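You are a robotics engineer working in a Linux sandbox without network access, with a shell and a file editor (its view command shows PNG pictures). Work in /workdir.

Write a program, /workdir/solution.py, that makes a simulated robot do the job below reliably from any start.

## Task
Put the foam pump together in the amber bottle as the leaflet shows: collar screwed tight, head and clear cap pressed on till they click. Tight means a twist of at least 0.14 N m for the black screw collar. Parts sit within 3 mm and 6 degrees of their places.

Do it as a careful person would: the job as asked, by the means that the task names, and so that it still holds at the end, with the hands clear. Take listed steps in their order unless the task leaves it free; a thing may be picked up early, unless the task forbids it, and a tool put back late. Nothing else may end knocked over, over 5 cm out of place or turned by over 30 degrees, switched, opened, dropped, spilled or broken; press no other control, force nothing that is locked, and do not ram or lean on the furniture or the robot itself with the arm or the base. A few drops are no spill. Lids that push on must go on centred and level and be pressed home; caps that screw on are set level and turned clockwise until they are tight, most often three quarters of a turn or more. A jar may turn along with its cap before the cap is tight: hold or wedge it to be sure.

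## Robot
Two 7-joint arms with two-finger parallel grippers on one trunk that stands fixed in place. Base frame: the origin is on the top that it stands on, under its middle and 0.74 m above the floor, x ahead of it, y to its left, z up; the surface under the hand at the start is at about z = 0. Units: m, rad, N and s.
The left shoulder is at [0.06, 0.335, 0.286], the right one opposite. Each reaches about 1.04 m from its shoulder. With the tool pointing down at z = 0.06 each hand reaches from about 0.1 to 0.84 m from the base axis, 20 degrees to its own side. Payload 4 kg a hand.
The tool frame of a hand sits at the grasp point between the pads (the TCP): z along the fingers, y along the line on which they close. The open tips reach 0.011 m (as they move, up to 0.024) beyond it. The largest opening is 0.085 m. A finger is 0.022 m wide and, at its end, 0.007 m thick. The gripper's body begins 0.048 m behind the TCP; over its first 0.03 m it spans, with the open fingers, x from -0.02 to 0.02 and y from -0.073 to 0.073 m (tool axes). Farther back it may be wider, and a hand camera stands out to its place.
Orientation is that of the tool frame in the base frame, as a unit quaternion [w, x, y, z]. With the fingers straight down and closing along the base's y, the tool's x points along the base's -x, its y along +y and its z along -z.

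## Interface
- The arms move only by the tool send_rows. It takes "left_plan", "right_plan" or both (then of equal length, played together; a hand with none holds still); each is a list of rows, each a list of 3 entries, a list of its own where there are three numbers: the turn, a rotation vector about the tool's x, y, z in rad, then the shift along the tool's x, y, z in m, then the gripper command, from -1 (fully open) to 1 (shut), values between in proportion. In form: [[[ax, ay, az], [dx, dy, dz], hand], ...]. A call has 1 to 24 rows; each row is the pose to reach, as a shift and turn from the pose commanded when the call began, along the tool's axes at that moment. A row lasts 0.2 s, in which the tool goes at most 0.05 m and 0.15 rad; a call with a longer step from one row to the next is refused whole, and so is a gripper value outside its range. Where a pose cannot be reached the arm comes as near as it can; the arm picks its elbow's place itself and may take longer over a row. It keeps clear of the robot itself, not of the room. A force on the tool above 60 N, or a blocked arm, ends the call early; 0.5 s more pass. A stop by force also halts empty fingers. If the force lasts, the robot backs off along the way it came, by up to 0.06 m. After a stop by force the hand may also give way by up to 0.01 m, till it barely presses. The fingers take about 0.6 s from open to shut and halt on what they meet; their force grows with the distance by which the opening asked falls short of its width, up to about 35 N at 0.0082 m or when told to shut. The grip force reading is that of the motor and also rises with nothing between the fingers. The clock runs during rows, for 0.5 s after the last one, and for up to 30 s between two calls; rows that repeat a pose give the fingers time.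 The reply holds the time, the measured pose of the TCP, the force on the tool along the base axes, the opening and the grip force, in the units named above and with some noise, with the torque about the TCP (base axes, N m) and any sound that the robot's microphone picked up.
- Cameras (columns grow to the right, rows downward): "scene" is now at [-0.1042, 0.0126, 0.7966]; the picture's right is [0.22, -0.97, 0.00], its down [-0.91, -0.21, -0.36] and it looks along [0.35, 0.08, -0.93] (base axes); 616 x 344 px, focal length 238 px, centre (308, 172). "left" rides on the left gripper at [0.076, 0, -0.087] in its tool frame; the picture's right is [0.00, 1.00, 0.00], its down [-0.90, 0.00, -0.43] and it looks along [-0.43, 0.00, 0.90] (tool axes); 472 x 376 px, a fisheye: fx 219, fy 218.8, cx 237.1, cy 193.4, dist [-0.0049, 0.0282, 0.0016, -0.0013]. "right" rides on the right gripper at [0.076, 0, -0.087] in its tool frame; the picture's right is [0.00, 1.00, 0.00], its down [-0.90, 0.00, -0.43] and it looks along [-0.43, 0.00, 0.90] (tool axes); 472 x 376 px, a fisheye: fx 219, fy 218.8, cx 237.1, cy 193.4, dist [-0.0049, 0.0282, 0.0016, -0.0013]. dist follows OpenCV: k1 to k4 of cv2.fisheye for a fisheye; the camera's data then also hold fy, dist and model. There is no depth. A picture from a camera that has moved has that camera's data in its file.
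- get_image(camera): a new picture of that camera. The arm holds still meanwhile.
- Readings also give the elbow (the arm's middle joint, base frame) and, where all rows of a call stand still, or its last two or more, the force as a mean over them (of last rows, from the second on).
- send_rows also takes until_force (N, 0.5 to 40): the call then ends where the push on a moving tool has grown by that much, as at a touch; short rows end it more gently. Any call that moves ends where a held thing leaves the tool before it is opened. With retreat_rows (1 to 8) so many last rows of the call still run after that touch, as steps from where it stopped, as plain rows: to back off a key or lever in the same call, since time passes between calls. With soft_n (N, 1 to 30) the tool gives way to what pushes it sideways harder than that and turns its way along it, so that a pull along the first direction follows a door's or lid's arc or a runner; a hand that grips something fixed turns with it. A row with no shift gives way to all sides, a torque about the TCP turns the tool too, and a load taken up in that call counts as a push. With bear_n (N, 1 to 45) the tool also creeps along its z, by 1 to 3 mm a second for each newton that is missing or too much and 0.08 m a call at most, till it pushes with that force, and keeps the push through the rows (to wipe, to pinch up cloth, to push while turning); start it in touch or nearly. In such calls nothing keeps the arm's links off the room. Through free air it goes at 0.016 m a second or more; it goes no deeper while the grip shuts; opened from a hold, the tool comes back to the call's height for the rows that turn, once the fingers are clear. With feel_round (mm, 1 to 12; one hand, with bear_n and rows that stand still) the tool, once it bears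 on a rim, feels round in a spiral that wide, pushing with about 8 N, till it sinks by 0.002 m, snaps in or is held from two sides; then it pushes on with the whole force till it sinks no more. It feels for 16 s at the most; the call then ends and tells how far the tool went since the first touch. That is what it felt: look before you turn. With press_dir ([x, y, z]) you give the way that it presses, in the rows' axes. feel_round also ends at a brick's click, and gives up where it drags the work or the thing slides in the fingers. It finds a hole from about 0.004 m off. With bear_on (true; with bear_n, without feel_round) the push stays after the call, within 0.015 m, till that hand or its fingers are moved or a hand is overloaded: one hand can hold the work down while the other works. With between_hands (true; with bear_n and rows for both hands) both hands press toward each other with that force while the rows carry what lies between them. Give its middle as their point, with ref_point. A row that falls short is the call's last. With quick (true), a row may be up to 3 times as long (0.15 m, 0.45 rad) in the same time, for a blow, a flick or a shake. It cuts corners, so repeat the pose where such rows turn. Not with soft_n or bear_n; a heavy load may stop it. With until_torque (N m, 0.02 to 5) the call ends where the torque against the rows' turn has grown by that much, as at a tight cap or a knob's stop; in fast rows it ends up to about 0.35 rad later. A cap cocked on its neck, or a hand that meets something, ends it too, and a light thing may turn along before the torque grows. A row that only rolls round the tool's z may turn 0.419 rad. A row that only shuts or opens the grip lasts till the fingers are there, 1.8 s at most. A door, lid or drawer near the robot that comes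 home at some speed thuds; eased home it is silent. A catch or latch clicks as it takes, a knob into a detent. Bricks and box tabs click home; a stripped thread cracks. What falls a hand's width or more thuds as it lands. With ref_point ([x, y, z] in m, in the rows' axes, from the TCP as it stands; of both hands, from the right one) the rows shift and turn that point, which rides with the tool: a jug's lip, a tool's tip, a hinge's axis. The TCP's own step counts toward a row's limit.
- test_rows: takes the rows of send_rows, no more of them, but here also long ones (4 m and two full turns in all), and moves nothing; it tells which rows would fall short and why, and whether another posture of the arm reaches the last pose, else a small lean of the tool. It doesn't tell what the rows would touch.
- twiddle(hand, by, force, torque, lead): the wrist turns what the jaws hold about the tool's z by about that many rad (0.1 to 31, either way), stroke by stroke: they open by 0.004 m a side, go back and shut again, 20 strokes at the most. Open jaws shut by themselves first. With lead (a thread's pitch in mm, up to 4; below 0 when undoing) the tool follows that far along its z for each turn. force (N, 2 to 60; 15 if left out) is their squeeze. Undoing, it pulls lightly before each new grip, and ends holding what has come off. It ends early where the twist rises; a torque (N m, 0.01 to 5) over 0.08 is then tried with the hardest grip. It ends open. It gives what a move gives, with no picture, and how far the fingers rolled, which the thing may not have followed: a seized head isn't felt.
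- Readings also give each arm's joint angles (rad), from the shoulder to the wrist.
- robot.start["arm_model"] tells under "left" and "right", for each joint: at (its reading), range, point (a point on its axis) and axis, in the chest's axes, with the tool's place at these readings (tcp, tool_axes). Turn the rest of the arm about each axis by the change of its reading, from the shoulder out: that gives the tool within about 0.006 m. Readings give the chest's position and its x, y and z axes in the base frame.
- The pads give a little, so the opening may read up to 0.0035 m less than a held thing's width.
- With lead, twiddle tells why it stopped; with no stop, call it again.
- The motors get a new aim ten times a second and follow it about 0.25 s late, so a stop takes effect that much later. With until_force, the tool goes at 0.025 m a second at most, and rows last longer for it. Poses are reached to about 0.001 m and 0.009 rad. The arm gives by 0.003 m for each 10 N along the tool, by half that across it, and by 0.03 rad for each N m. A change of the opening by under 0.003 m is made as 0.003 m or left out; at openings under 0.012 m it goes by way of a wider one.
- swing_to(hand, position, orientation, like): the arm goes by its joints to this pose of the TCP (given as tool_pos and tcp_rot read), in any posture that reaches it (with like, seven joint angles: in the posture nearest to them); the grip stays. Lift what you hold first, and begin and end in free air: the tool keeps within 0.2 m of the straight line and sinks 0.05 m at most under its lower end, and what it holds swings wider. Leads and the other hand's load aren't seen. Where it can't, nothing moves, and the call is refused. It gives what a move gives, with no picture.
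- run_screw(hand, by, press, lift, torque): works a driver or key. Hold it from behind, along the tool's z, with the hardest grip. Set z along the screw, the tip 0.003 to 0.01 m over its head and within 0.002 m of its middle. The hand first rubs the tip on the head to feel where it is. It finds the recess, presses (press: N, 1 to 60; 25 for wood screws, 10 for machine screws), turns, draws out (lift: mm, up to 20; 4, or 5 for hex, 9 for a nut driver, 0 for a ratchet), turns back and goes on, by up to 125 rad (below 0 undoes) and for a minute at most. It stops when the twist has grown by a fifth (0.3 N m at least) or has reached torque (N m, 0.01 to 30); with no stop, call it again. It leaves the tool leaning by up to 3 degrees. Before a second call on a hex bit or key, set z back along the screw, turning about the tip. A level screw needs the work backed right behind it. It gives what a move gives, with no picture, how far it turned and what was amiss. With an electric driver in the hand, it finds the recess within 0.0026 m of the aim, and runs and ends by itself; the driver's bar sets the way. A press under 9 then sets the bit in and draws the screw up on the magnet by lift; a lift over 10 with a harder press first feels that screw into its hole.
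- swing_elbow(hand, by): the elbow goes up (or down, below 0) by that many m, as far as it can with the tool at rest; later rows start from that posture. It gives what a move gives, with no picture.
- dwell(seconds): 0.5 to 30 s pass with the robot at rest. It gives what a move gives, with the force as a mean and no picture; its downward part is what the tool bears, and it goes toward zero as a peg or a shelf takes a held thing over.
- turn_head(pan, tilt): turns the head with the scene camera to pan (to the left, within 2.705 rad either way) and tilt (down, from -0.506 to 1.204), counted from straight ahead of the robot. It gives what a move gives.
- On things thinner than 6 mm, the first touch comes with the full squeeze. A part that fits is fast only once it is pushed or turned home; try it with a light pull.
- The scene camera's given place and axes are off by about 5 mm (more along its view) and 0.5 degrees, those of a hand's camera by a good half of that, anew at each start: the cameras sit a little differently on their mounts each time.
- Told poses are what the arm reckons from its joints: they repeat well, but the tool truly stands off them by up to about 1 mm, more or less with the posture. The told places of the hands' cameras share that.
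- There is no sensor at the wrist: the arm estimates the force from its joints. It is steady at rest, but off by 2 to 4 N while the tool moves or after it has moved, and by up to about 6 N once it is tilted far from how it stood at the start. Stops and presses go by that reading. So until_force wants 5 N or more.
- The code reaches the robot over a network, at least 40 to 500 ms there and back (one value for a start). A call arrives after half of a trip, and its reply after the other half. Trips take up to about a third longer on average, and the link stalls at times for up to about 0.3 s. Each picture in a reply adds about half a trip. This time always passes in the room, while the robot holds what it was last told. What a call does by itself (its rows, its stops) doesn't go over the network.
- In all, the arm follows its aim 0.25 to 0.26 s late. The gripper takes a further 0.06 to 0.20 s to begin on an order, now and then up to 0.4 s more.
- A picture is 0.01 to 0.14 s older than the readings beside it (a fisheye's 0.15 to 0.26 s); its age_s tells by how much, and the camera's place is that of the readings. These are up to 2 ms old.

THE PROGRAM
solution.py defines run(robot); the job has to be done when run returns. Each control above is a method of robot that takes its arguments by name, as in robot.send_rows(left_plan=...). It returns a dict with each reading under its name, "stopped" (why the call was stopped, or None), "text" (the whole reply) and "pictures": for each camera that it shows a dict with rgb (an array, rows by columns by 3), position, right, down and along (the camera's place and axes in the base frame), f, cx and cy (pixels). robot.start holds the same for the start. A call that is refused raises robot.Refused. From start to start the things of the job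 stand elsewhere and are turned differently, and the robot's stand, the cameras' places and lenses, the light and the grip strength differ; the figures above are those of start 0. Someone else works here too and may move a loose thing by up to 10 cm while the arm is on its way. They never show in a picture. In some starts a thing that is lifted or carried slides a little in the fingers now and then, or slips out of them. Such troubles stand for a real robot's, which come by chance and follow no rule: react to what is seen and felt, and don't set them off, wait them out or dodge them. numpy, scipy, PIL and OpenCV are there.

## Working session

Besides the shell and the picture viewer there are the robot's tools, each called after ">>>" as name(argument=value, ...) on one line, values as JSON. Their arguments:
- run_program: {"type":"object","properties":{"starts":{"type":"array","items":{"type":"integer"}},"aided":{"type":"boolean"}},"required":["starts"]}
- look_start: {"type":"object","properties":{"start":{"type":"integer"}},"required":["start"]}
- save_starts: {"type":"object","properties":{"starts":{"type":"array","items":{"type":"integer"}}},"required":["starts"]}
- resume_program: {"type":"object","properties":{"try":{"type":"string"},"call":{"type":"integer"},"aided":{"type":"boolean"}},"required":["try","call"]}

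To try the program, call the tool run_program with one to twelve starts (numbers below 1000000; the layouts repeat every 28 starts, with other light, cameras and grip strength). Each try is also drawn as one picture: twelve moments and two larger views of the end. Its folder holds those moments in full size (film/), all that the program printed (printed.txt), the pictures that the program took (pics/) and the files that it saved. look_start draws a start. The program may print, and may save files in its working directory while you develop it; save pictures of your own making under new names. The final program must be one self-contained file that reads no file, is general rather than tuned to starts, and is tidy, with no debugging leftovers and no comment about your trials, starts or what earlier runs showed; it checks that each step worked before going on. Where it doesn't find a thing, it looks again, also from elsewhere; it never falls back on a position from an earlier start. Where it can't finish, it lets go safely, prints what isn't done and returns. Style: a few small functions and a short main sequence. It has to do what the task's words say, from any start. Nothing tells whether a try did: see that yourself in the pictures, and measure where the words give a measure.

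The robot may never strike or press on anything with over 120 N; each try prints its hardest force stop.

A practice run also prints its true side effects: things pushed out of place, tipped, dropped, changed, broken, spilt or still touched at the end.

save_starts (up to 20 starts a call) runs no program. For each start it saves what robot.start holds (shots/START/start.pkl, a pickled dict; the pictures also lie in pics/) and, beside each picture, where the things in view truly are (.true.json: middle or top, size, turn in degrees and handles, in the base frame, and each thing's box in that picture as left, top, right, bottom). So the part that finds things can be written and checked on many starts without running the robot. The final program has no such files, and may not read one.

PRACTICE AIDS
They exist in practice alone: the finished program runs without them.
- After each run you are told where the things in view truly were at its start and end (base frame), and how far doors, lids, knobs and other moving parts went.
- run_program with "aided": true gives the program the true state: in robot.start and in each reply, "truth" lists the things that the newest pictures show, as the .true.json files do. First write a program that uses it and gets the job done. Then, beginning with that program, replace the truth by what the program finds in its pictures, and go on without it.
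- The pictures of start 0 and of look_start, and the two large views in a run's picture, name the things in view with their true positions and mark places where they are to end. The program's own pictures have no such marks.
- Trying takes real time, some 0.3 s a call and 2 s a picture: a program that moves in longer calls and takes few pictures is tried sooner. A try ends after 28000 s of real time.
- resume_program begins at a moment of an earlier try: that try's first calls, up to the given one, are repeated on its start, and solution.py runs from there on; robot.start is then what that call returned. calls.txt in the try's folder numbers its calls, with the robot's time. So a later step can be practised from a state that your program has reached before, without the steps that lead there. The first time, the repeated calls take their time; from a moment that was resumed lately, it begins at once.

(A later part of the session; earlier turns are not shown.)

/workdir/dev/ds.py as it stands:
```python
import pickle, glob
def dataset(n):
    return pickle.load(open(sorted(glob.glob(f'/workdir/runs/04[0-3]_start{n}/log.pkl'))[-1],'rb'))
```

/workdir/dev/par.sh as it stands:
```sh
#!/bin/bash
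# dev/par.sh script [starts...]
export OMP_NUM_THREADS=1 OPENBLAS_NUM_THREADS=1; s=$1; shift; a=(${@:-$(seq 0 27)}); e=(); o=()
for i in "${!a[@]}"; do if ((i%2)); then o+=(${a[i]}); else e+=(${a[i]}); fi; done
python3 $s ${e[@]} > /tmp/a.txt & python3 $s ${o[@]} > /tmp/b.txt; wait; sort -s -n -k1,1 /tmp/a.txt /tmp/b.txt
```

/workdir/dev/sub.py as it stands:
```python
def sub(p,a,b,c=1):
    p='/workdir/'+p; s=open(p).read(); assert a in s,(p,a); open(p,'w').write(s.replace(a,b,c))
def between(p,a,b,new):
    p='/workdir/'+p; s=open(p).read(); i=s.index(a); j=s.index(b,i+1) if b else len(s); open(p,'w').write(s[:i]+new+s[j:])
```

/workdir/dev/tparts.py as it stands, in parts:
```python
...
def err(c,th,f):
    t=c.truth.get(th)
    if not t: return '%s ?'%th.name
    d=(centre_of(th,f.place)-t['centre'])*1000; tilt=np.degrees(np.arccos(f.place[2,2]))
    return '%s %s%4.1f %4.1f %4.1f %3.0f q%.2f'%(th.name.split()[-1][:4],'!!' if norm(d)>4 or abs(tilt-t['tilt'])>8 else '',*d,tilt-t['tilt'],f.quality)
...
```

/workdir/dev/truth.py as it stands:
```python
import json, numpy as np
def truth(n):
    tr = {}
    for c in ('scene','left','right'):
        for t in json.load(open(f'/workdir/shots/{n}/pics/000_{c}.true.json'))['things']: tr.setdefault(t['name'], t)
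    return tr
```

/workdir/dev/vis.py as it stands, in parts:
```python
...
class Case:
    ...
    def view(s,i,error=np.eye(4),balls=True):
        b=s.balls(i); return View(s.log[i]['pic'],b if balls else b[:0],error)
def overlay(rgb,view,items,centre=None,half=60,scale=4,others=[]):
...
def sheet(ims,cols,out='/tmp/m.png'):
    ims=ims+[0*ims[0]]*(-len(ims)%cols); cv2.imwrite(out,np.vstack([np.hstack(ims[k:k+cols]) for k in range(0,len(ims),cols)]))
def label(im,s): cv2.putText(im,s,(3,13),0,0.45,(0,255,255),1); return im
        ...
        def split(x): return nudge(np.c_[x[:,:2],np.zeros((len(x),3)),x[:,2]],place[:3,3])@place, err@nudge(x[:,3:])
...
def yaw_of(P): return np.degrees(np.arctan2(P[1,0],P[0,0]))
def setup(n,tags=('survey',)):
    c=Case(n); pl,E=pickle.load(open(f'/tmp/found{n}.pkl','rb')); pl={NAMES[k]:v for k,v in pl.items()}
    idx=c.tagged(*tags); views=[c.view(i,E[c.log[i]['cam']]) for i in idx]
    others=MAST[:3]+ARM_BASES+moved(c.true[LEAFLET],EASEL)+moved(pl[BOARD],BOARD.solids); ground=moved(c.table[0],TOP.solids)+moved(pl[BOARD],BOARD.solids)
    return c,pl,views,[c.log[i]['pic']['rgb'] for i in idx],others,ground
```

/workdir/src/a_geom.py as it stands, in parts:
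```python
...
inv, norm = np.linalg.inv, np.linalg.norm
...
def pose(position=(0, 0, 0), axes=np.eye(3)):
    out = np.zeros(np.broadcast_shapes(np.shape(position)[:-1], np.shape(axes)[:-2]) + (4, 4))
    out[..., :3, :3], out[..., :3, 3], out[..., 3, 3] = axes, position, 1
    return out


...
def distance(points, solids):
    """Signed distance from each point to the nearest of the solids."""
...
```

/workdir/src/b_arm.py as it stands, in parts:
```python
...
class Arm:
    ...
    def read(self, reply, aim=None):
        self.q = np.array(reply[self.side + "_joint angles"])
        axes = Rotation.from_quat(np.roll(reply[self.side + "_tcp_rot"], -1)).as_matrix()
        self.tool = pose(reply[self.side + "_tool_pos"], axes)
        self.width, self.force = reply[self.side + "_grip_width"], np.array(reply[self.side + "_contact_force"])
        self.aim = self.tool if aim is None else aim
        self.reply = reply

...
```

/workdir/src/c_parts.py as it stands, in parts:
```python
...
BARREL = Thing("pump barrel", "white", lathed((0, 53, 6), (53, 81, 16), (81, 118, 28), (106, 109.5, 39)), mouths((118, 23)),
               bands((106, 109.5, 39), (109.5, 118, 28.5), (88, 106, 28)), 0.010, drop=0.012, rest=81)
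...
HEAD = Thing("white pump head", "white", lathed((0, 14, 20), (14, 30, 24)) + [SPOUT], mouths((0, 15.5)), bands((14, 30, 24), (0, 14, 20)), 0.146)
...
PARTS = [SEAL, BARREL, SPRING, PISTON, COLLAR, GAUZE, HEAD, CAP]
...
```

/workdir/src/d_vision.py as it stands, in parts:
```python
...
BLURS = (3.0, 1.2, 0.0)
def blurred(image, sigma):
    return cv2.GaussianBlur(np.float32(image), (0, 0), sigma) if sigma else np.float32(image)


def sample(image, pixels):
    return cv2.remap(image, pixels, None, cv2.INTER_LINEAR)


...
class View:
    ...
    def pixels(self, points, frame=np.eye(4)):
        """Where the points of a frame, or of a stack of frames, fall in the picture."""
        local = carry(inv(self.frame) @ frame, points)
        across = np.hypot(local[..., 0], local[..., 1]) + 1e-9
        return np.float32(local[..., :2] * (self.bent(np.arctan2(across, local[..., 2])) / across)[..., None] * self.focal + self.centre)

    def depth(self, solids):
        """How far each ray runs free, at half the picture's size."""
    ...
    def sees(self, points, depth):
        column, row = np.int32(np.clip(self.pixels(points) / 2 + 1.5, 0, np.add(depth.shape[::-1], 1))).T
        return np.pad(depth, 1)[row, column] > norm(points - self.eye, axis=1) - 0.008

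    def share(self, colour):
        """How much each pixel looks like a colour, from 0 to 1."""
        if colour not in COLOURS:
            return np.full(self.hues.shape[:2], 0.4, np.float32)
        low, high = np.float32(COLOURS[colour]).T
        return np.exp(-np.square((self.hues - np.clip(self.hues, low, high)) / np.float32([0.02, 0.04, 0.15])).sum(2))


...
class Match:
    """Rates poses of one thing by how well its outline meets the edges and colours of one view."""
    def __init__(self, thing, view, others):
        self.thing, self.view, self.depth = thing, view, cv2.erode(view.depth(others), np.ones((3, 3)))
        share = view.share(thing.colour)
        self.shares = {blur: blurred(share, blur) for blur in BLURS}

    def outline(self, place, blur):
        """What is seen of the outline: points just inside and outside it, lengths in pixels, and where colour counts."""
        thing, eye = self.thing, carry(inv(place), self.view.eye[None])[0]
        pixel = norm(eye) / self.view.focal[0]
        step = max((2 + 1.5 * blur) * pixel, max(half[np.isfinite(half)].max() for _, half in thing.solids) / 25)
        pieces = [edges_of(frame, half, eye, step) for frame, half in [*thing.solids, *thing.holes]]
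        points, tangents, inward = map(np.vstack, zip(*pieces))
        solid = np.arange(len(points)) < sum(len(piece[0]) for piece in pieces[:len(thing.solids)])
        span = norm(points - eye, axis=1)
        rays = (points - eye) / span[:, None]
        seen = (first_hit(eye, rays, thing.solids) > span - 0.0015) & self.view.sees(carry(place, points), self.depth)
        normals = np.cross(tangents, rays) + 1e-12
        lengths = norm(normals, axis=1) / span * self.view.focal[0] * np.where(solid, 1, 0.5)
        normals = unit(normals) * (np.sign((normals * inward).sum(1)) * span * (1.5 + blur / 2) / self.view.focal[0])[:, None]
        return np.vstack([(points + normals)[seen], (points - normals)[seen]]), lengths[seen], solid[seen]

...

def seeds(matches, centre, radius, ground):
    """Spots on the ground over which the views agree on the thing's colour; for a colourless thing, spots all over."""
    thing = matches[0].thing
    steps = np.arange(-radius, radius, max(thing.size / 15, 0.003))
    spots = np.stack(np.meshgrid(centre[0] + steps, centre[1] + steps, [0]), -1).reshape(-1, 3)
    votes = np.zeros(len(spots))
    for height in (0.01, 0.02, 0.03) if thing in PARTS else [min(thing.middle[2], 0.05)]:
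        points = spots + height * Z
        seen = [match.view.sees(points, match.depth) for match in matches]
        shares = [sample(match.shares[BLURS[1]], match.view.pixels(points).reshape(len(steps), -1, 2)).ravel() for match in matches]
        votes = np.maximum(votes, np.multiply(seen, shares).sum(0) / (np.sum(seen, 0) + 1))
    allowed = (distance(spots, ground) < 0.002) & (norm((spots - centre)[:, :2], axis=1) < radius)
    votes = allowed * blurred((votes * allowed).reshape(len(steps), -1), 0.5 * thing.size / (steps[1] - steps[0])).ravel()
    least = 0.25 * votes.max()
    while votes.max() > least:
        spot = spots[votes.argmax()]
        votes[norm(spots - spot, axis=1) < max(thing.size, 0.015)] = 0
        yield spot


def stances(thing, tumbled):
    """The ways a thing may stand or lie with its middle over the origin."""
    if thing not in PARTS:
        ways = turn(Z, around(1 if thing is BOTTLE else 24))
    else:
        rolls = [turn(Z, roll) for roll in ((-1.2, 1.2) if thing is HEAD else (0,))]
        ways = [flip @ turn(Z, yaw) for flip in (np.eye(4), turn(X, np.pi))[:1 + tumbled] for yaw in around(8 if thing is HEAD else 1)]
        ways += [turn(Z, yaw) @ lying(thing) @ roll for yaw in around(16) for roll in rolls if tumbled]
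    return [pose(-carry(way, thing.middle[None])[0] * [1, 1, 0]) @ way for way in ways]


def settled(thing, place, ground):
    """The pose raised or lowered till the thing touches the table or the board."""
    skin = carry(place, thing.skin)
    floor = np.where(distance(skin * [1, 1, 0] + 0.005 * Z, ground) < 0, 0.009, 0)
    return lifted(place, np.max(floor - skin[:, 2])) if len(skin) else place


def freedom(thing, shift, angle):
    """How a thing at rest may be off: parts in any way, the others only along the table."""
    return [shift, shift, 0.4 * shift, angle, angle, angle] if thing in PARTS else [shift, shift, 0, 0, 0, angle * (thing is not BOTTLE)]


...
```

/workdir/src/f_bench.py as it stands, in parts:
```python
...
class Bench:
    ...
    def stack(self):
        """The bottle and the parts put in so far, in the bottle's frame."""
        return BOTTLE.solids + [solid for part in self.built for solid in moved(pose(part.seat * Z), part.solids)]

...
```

```bash
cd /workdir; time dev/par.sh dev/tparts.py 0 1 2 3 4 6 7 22
```

```text
 0 board 1368/701 | bott  0.5 -0.9 -0.5   0 q0.14 | coll  0.5 -0.7 -0.5   2 q0.25 | pist  0.5 -1.2  0.0   0 q0.25 | barr !!86.0 269.4 -2.8  21 q0.09 | head !!176.6 251.7 -19.9 -173 q0.09 | cap  0.3 -0.7 -0.5   1 q0.18 11
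 1 board 2126/1353 | bott  0.5  0.7 -0.5   0 q0.19 | coll -0.0  0.2 -0.5   0 q0.26 | pist -0.2  0.4  0.0   0 q0.30 | barr  1.4 -2.2 -2.7   8 q0.22 | head !!215.9 259.7 -18.1  51 q0.03 | cap -0.1  0.3 -0.5   0 q0.27 11
 2 board 2082/1154 | bott  0.3 -0.7 -0.5   0 q0.22 | coll  0.3  0.5 -2.1   4 q0.25 | pist -0.1 -0.1  0.0   0 q0.29 | barr  0.7  0.5 -0.1  -0 q0.26 | head !!-7.6 -0.4 -3.3  87 q0.09 | cap !! 7.7 -1.3 -14.3 -16 q0.03 11
 3 board 2092/1244 | bott -1.1 -0.5 -0.5   0 q0.16 | coll  0.6 -0.8 -0.5   0 q0.25 | pist -0.2 -0.7  0.0   0 q0.31 | barr !!167.1 314.5 -17.9   2 q0.06 | head !!135.5 20.2 -5.9 -13 q0.08 | cap -0.2 -0.9 -0.5   1 q0.24 11
 4 board 2792/1916 | bott -0.0  0.2 -0.5   0 q0.24 | coll  0.5  0.3 -0.5   1 q0.33 | pist  1.0  0.8  0.0   0 q0.34 | barr !! 2.3  1.3 -4.8   2 q0.34 | head !!93.7 107.4  0.7 -21 q0.24 | cap -0.0 -0.0 -0.5   0 q0.27 11
 6 board 1957/1114 | bott  0.8 -0.6 -0.5   0 q0.14 | coll  0.6 -0.5 -0.5   1 q0.24 | pist  0.7 -0.9  0.0   0 q0.30 | barr  0.8  0.2  0.9  -1 q0.24 | head !! 0.4 -4.4 -10.1  81 q0.04 | cap  0.9 -0.0 -0.5   0 q0.22 11
 7 board 2516/1416 | bott -0.1 -1.4 -0.5   0 q0.19 | coll  0.5 -0.6 -0.5   1 q0.26 | pist  0.5 -0.8 -0.0   1 q0.35 | barr !!-225.9 137.6 -9.4  12 q0.04 | head !! 1.2 -4.4 -3.6  88 q0.09 | cap !! 4.0 -1.5 -7.6 -11 q0.14 11
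22 board 3002/1664 | bott  0.7 -0.3 -0.5   0 q0.20 | coll  1.0 -0.5 -0.0  -1 q0.27 | pist  0.4 -0.3  0.0   0 q0.38 | barr  1.2 -2.0 -2.9   1 q0.29 | head !!187.8 204.5 -13.5  87 q0.03 | cap  0.2 -0.7 -0.4  -1 q0.27 11
real	0m45.833s
user	1m29.014s
sys	0m0.604s
```

```bash
cd /workdir; cat > dev/t.py <<'E'
exec(open('/workdir/dev/vis.py').read())
n=int(sys.argv[1])
c,pl,views,rgbs,others,ground=setup(n)
ims=[]
for v,rgb in zip(views,rgbs):
    sh=v.share('white')
    a=np.ascontiguousarray(rgb[:,:,::-1]).copy()
    for th in (BARREL,HEAD):
        u=v.pixels(np.array([c.truth[th]['centre']]))[0]; cv2.circle(a,(int(u[0]),int(u[1])),22,(0,255,0),1)
    ims+=[a,cv2.cvtColor((sh*255).astype(np.uint8),cv2.COLOR_GRAY2BGR)]
print({k.name:(np.round(t['centre'],3),t['tilt']) for k,t in c.truth.items()})
sheet(ims,4)
E
python3 dev/t.py 7
```

```text
{'amber bottle': (array([0.193, 0.109, 0.057]), 0), 'neck seal': (array([0.112, 0.015, 0.026]), 0), 'pump barrel': (array([ 0.158, -0.206,  0.018]), 78), 'pump spring': (array([ 0.112, -0.055,  0.035]), 0), 'teal piston': (array([0.192, 0.015, 0.035]), 0), 'yellow gauze insert': (array([ 0.112, -0.125,  0.031]), 0), 'black screw collar': (array([ 0.192, -0.055,  0.028]), 0), 'white pump head': (array([ 0.029, -0.195,  0.011]), 90), 'clear dust cap': (array([ 0.242, -0.17 ,  0.032]), 17), 'leaflet': (array([0.405, 0.285, 0.133]), 0), 'pump drying board': (array([ 0.152, -0.09 ,  0.047]), 0)}
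```

View /tmp/m.png

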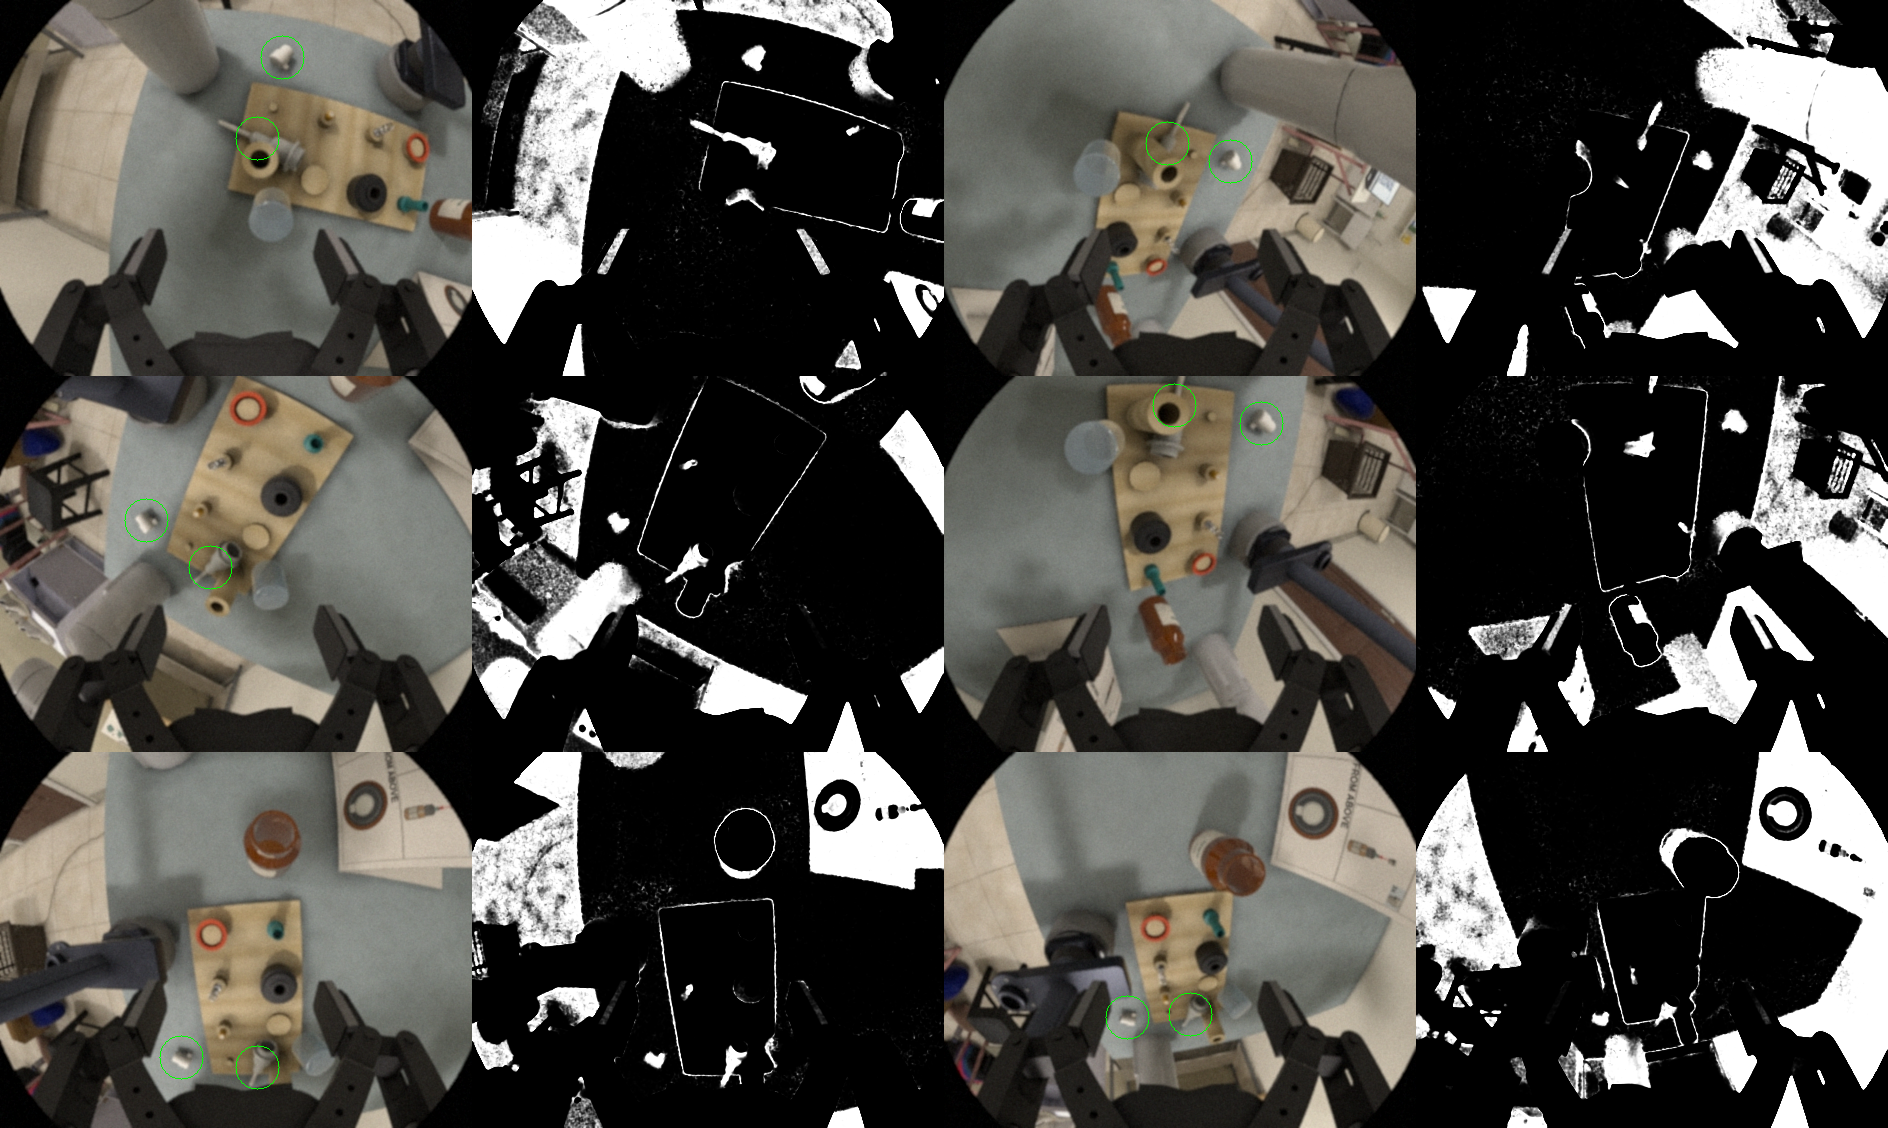

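```bash
cd /workdir; cat > dev/t.py <<'E'
import sys; sys.path.insert(0,'dev')
from sub import *
between('src/d_vision.py','def seeds(','def stances(','''def seeds(matches, centre, radius, ground):
    """Spots over which the views agree on the thing's colour against the bare ground; for a colourless thing, spots all over."""
    thing = matches[0].thing
    steps = np.arange(-radius, radius, max(thing.size / 15, 0.003))
    spots = np.stack(np.meshgrid(centre[0] + steps, centre[1] + steps, [0]), -1).reshape(-1, 3)
    votes, depths = np.zeros(len(spots)), [match.against(ground) if thing in PARTS else match.depth for match in matches]
    for height in (0.01, 0.02, 0.03) if thing in PARTS else [min(thing.middle[2], 0.05)]:
        points = spots + height * Z
        seen = [match.view.sees(points, depth) for match, depth in zip(matches, depths)]
        shares = [sample(match.shares[BLURS[1]], match.view.pixels(points).reshape(len(steps), -1, 2)).ravel() for match in matches]
        votes = np.maximum(votes, np.multiply(seen, shares).sum(0) / (np.sum(seen, 0) + 1))
    allowed = (distance(spots, ground) < 0.002) & (norm((spots - centre)[:, :2], axis=1) < radius)
    votes = allowed * blurred((votes * allowed).reshape(len(steps), -1), 0.5 * thing.size / (steps[1] - steps[0])).ravel()
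    least = 0.25 * votes.max()
    while votes.max() > least:
        spot = spots[votes.argmax()]
        votes[norm(spots - spot, axis=1) < max(thing.size, 0.015)] = 0
        yield spot


''')
sub('src/d_vision.py','''    def outline(self, place, blur):''','''    def against(self, ground):
        """The depths of only those rays that end on the ground."""
        bare = cv2.erode(np.uint8(self.view.depth(ground) < np.minimum(self.view.depth(self.others) + 0.001, 1.5)), np.ones((5, 5)))
        return self.depth * bare

    def outline(self, place, blur):''')
sub('src/d_vision.py','self.thing, self.view, self.depth = thing, view, cv2.erode(view.depth(others), np.ones((3, 3)))','self.thing, self.view, self.others, self.depth = thing, view, others, cv2.erode(view.depth(others), np.ones((3, 3)))')
E
python3 dev/t.py; grep -n "def depth" -A 10 src/d_vision.py
```

```text
64:    def depth(self, solids):
65-        """How far each ray runs free, at half the picture's size."""
66-        depth = self.free.copy()
67-        for frame, half in moved(inv(self.frame), solids):
68-            middle, size = frame[:3, 3], norm(np.where(np.isinf(half), 0, half))
69-            near = self.rays @ middle > np.sqrt(middle @ middle - size ** 2) if norm(middle) > size else depth > 0
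70-            depth[near] = np.minimum(depth[near], first_hit(np.zeros(3), self.rays[near], [(frame, half)]))
71-        return depth
72-
73-    def sees(self, points, depth):
74-        column, row = np.int32(np.clip(self.pixels(points) / 2 + 1.5, 0, np.add(depth.shape[::-1], 1))).T
```

```bash
cd /workdir; time dev/par.sh dev/tparts.py | cut -d'|' -f1,5-
```

```text
 0 board 1368/701 | barr -0.5 -0.3 -0.5  -1 q0.20 | head  0.5 -0.1  0.8  -6 q0.10 | cap  0.3 -0.7 -0.5   1 q0.18 12
 1 board 2126/1353 | barr  0.6 -1.7 -3.5   6 q0.23 | head !!-0.5  3.9  4.0  90 q0.06 | cap -0.2  0.3 -0.5   0 q0.27 12
 2 board 2082/1154 | barr  0.6  0.5 -0.1  -0 q0.26 | head !!-7.7 -0.6 -1.9  82 q0.10 | cap !! 7.7 -1.3 -14.3 -16 q0.03 12
 3 board 2092/1244 | barr  0.4 -0.0  0.2   0 q0.27 | head !!-7.1 -5.1 -1.3 -12 q0.13 | cap -0.2 -0.9 -0.5   1 q0.24 12
 4 board 2792/1916 | barr  0.6  1.2 -0.8   2 q0.36 | head !! 0.6 -2.8 -6.1  -3 q0.11 | cap -0.0 -0.0 -0.5   0 q0.27 12
 5 board 2577/1723 | barr -0.6 -1.1  0.0   2 q0.27 | head !! 1.1  2.6  4.0  90 q0.03 | cap -0.9  2.3 -0.5   4 q0.24 12
 6 board 1937/1096 | barr  0.7  0.2  0.7  -1 q0.24 | head !! 2.5 -1.4 -3.1  86 q0.06 | cap  1.0 -0.0 -0.5   1 q0.22 13
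 7 board 2516/1416 | barr -0.0 -0.6 -0.2  -0 q0.22 | head !! 1.2 -3.7 -3.8  89 q0.10 | cap !! 4.2 -1.6 -7.6 -11 q0.15 13
 8 board 2286/1356 | barr !! 0.9 -2.8 -6.4   3 q0.22 | head !! 2.4  0.9  6.7  71 q0.07 | cap -0.4  0.1 -0.5   1 q0.24 12
 9 board 2260/1512 | barr  1.5 -0.2 -1.7   3 q0.33 | head !! 4.5 -3.4  7.9  66 q0.09 | cap -0.2  2.0 -0.5   4 q0.28 12
10 board 1764/1160 | barr  2.8 -0.8  0.0   2 q0.26 | head !! 2.4 -4.4  1.2  -5 q0.10 | cap  1.8  0.2 -0.5   4 q0.20 9
11 board 1907/1189 | barr -0.2  1.4 -0.1   4 q0.28 | head !!-4.4  1.2  5.9  77 q0.07 | cap  1.1  1.5 -0.5   6 q0.17 13
12 board 1662/1083 | barr -0.5  0.4  0.0   1 q0.37 | head !!-5.9 -3.5 -2.3  77 q0.06 | cap  0.8  1.4 -0.5   1 q0.23 11
13 board 2212/1238 | barr -0.8  0.8 -1.4  -1 q0.30 | head !! 3.6  0.0 -5.6  86 q0.06 | cap  0.3  1.2 -0.5   1 q0.24 12
14 board 1941/1215 | barr  2.1  0.2  0.0   2 q0.20 | head !!-1.9 -5.0 -5.2  87 q0.04 | cap  0.8  0.1 -0.5   1 q0.23 11
15 board 1976/1134 | barr -1.2 -1.3  1.4   2 q0.31 | head !! 0.6 -5.2  4.0  90 q0.07 | cap -0.8  0.1 -0.5   0 q0.22 13
16 board 1968/1090 | barr  0.0  0.9  0.0   4 q0.20 | head !!-1.4  1.4  3.0  90 q0.03 | cap -0.4  0.9 -0.8  -2 q0.15 13
17 board 2315/1377 | barr  1.2 -0.1  1.9   1 q0.22 | head !!-0.2  2.3 -3.9  92 q0.05 | cap -0.0  0.7 -0.5   1 q0.29 13
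18 board 2493/1489 | barr -1.7 -1.4  0.2   1 q0.30 | head !!-4.1  0.9  7.9  67 q0.06 | cap -0.6 -2.2 -0.5   4 q0.26 12
19 board 2430/1717 | barr  0.7 -2.2  0.0   2 q0.30 | head !! 3.0  1.5  7.4  72 q0.07 | cap  1.3 -0.1 -0.5   0 q0.26 13
20 board 1904/1168 | barr !! 1.7 -3.2 -7.5   9 q0.18 | head !! 0.5 -1.3  6.3  78 q0.06 | cap -0.4 -0.5 -0.5   1 q0.27 12
21 board 1994/1200 | barr  0.8  0.5  0.6  -0 q0.21 | head !! 0.5 -4.4 -7.3  64 q0.02 | cap  0.3  0.3 -0.5   0 q0.29 12
22 board 3007/1668 | barr  0.7 -0.9 -0.1   0 q0.32 | head !! 0.3 -3.9  4.7  82 q0.04 | cap -0.1 -1.0 -0.6  -2 q0.26 13
23 board 1678/1043 | barr  0.0  1.7  0.0   1 q0.26 | head !!-1.7 -3.2  4.0  90 q0.06 | cap  1.0  0.8 -0.5   1 q0.21 12
24 board 1847/1282 | barr -0.7  1.7  0.0   2 q0.32 | head !!-2.2  3.6 -0.3  67 q0.07 | cap  0.7  1.2 -0.5   2 q0.27 12
25 board 2259/1472 | barr -0.9  0.2  0.5  -0 q0.27 | head !!-3.8 -1.1 -2.4  86 q0.11 | cap -0.3 -0.0 -0.5   1 q0.28 12
26 board 2147/1235 | barr  0.8  0.6  2.0   1 q0.34 | head !!-1.2  0.1  8.6  58 q0.04 | cap  0.4 -0.4 -0.5   1 q0.27 13
27 board 1522/1062 | barr -0.7 -1.4  0.0   2 q0.23 | head !!-0.8 -3.4  4.3  89 q0.04 | cap  0.2 -2.0 -0.5   3 q0.21 12/workdir/dev/tparts.py:6: RuntimeWarning: invalid value encountered in arccos
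  d=(centre_of(th,f.place)-t['centre'])*1000; tilt=np.degrees(np.arccos(f.place[2,2]))
/workdir/dev/tparts.py:6: RuntimeWarning: invalid value encountered in arccos
  d=(centre_of(th,f.place)-t['centre'])*1000; tilt=np.degrees(np.arccos(f.place[2,2]))

real	2m52.979s
user	5m37.867s
sys	0m0.671s
```

```bash
cd /workdir; cat > dev/t.py <<'E'
exec(open('/workdir/dev/vis.py').read())
ims=[]
for n in map(int,sys.argv[1:]):
  c,pl,views,rgbs,others,ground=setup(n,(HEAD.name,))
  t=c.truth[HEAD]; print(n,t)
  for v,rgb in zip(views,rgbs):
    ims+=[label(overlay(rgb,v,[],t['centre'],32,6),f"{n} tilt {t['tilt']}")]
sheet(ims,4)
E
python3 dev/t.py 26 0 3 4 22 9
```

```text
26 {'name': 'white pump head', 'centre': [0.096, -0.223, 0.02], 'size': [0.024, 0.031, 0.03], 'yaw': -176.0, 'tilt': 90, 'foot_top_z': [0.002, 0.037]}
0 {'name': 'white pump head', 'centre': [0.114, -0.261, 0.015], 'size': [0.024, 0.031, 0.03], 'yaw': -71.0, 'tilt': 180, 'foot_top_z': [0.0, 0.03]}
3 {'name': 'white pump head', 'centre': [0.098, -0.249, 0.015], 'size': [0.024, 0.031, 0.03], 'yaw': -86.0, 'tilt': 180, 'foot_top_z': [0.0, 0.03]}
4 {'name': 'white pump head', 'centre': [0.385, -0.558, 0.015], 'size': [0.024, 0.031, 0.03], 'yaw': -38.0, 'tilt': 180, 'foot_top_z': [0.0, 0.03]}
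22 {'name': 'white pump head', 'centre': [0.129, -0.208, 0.021], 'size': [0.024, 0.031, 0.03], 'yaw': -94.0, 'tilt': 90, 'foot_top_z': [0.008, 0.035]}
9 {'name': 'white pump head', 'centre': [0.359, -0.511, 0.02], 'size': [0.024, 0.031, 0.03], 'yaw': 125.0, 'tilt': 90, 'foot_top_z': [0.002, 0.037]}
```

View /tmp/m.png

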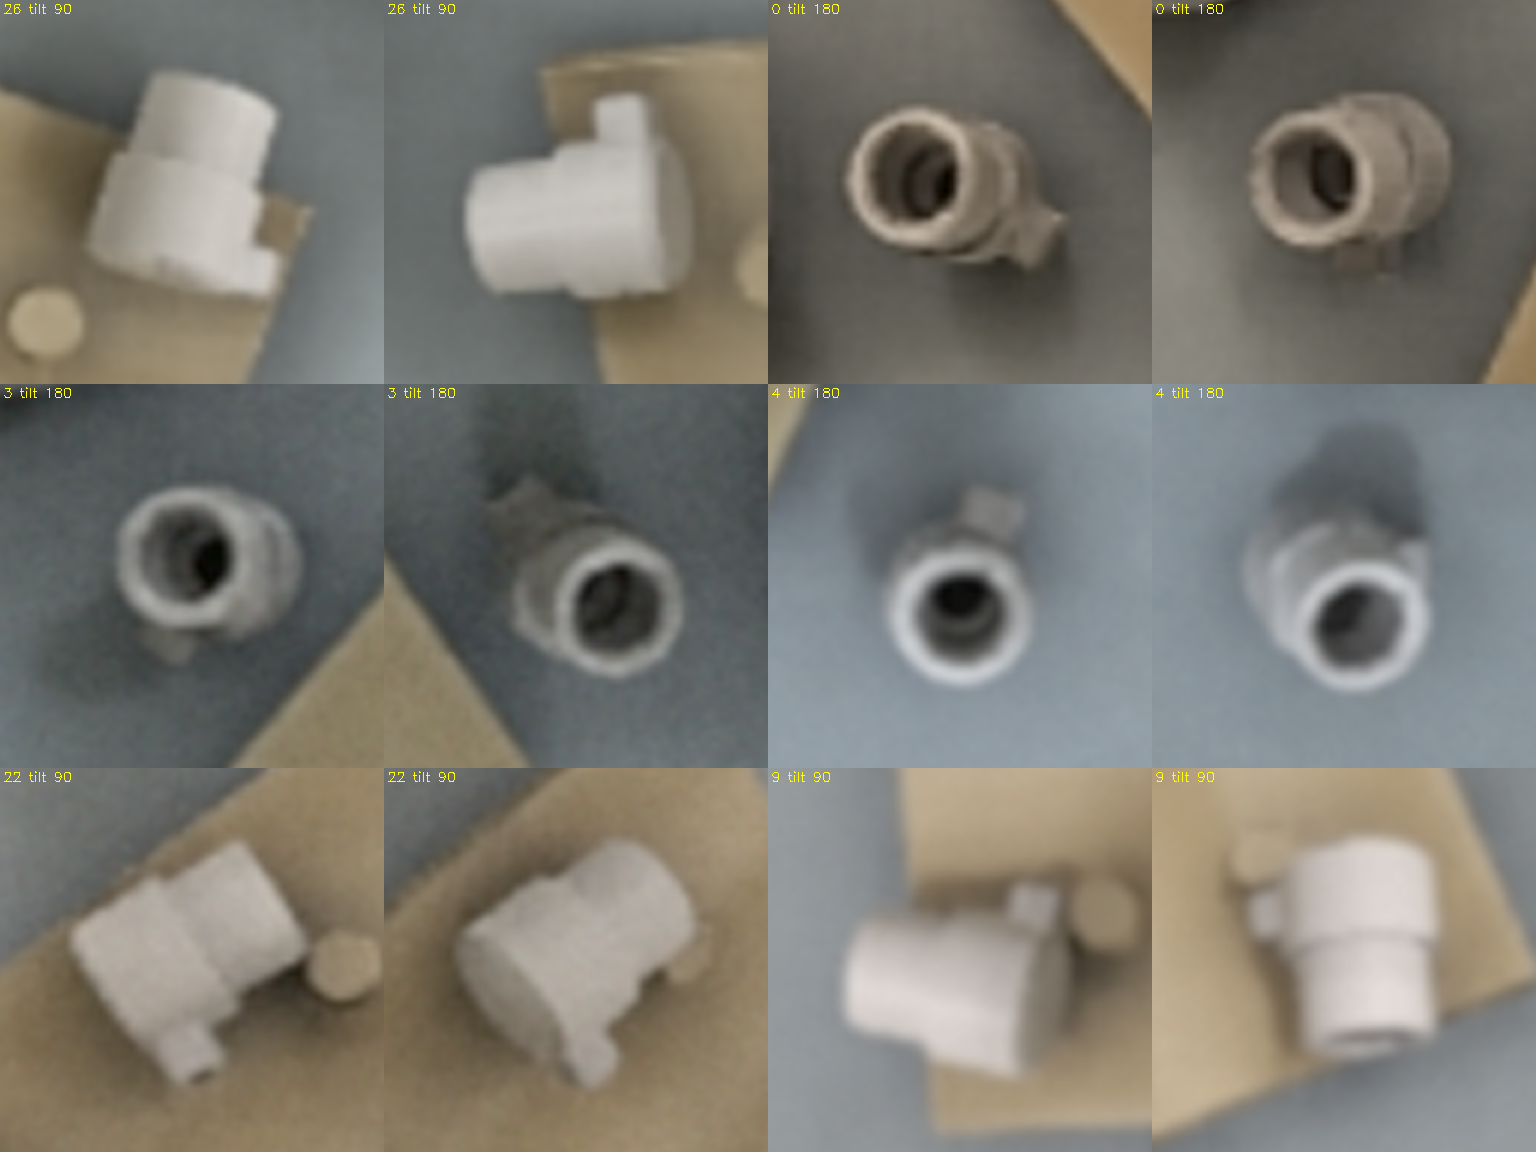

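```bash
cd /workdir; cat > dev/t.py <<'E'
exec(open('/workdir/dev/tparts.py').read().split("if __name__")[0])
for n in map(int,sys.argv[1:]):
  s=f'{n}'
  for tag in ('survey',HEAD.name):
    c,pl,views,rgbs,others,ground=setup(n,(tag,))
    if not views: continue
    t=c.truth[HEAD]; t0=time.time()
    ms=[Match(HEAD,v,others) for v in views]; spot=np.array(t['centre'])*[1,1,0]+[.002,-.002,0]
    near = sorted(ms, key=lambda match: norm(match.view.eye - spot) - match.view.sees(spot[None] + 0.02 * Z, match.depth)[0])[:3]
    fs=[fit(near,settled(HEAD,pose(spot)@st,ground),freedom(HEAD,.004,.12),ground,(1.2,1.2,0),4) for st in stances(HEAD,True)]
    fs.sort(key=lambda f:-f.score)
    s+=' | '+err(c,HEAD,fs[0])+' '+' '.join('%.0f/%.0f'%(f.score,np.degrees(np.arccos(np.clip(f.place[:3,2]@fs[0].place[:3,2],-1,1)))) for f in fs[:5])+' t%.1f'%(time.time()-t0)
  print(s)
E
dev/par.sh dev/t.py 26 0 3 4 22 9 1 2
```

```text
0 | head  1.2 -0.7  0.4  -2 q0.13 82/0 81/2 80/1 69/1 69/2 t2.4 | head !!-6.4 -3.5  0.2  -0 q0.27 153/0 149/0 147/0 133/1 123/1 t1.9
1 | head -0.2  0.5 -0.7  -2 q0.27 143/0 143/1 133/1 119/2 117/3 t2.6 | head -0.1  0.6 -0.8  -0 q0.27 96/0 67/2 67/1 66/2 63/3 t2.0
2 | head -0.5  0.3 -0.9  -1 q0.30 128/0 128/1 112/1 100/1 97/179 t2.5 | head  0.3  0.1 -0.8  -2 q0.32 137/0 135/1 134/2 134/1 109/2 t2.0
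3 | head !!-4.0 -4.3  1.4  -8 q0.20 126/0 116/2 115/1 114/4 111/12 t2.5 | head !!-2.8 -3.7  0.1  -0 q0.25 142/0 141/1 140/0 133/0 126/0 t1.9
4 | head !! 0.4 -3.1 -7.3  -1 q0.12 66/0 66/1 58/7 58/16 57/3 t2.3 | head !! 1.6 -4.1  1.1  -6 q0.25 140/0 127/5 125/2 123/8 123/5 t1.9
9 | head  0.1 -0.3 -0.1  -1 q0.25 102/0 98/1 97/1 93/1 91/105 t2.6 | head  0.4 -0.3  0.2   2 q0.27 127/0 124/1 124/2 122/1 101/2 t2.1
22 | head  0.2 -0.2 -0.9  -0 q0.24 117/0 116/0 106/1 106/1 104/1 t2.5 | head -1.3 -0.6 -1.5  -0 q0.36 130/0 125/1 125/0 125/1 123/1 t2.1
26 | head  1.0 -1.1 -0.5   1 q0.22 99/0 98/1 96/2 94/3 62/2 t2.4 | head  0.0 -0.7  0.4   4 q0.36 141/0 140/0 140/0 138/0 115/1 t2.0
```

```bash
cd /workdir; cat > dev/t.py <<'E'
exec(open('/workdir/dev/tparts.py').read().split("if __name__")[0])
ims=[]
for n in map(int,sys.argv[1:]):
    s=f'{n}'
    c,pl,views,rgbs,others,ground=setup(n,(HEAD.name,))
    t=c.truth[HEAD]; t0=time.time()
    ms=[Match(HEAD,v,others) for v in views]; spot=np.array(t['centre'])*[1,1,0]+[.002,-.002,0]
    fs=[fit(ms,settled(HEAD,pose(spot)@st,ground),freedom(HEAD,.004,.12),ground,(1.2,1.2,0),4) for st in stances(HEAD,True)]
    fs.sort(key=lambda f:-f.score)
    print(s,err(c,HEAD,fs[0]),t['yaw'],[(round(f.score),round(yaw_of(f.place))) for f in fs[:8]])
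    for v,rgb in zip(views,rgbs):
      ims+=[label(overlay(rgb,v,[(HEAD,fs[0].place)],t['centre'],32,6),f"{n} tilt {t['tilt']}")]
sheet(ims,4)
E
python3 dev/t.py 26 0 3 4 10 22
```

```text
26 head -0.0 -0.6  0.7   4 q0.36 -176.0 [(144, -175), (141, -177), (135, -174), (106, 1), (102, 1), (100, 3), (97, 4), (74, 5)]
0 head !!-6.4 -3.5  0.2  -0 q0.27 -71.0 [(153, -135), (149, -94), (147, -41), (133, 96), (123, 178), (113, 10), (113, 46), (110, 131)]
3 head !!-5.6 -3.0  0.2  -1 q0.26 -86.0 [(148, -130), (144, 3), (141, -178), (140, 41), (132, -42), (115, 141), (110, -90), (106, 83)]
4 head !! 1.6 -4.1  1.1  -6 q0.25 -38.0 [(140, 6), (127, 86), (125, -131), (123, 52), (123, -31), (119, 139), (118, 174), (117, -83)]
10 head  0.7 -0.6  0.1  -0 q0.30 -23.0 [(173, 87), (152, -134), (150, -90), (149, 44), (133, 142), (127, 179), (114, 2), (106, -44)]
22 head -1.3 -0.6 -1.5  -0 q0.36 -94.0 [(130, 85), (125, 85), (125, 85), (125, 85), (123, 84), (100, -94), (100, -94), (99, -94)]
```

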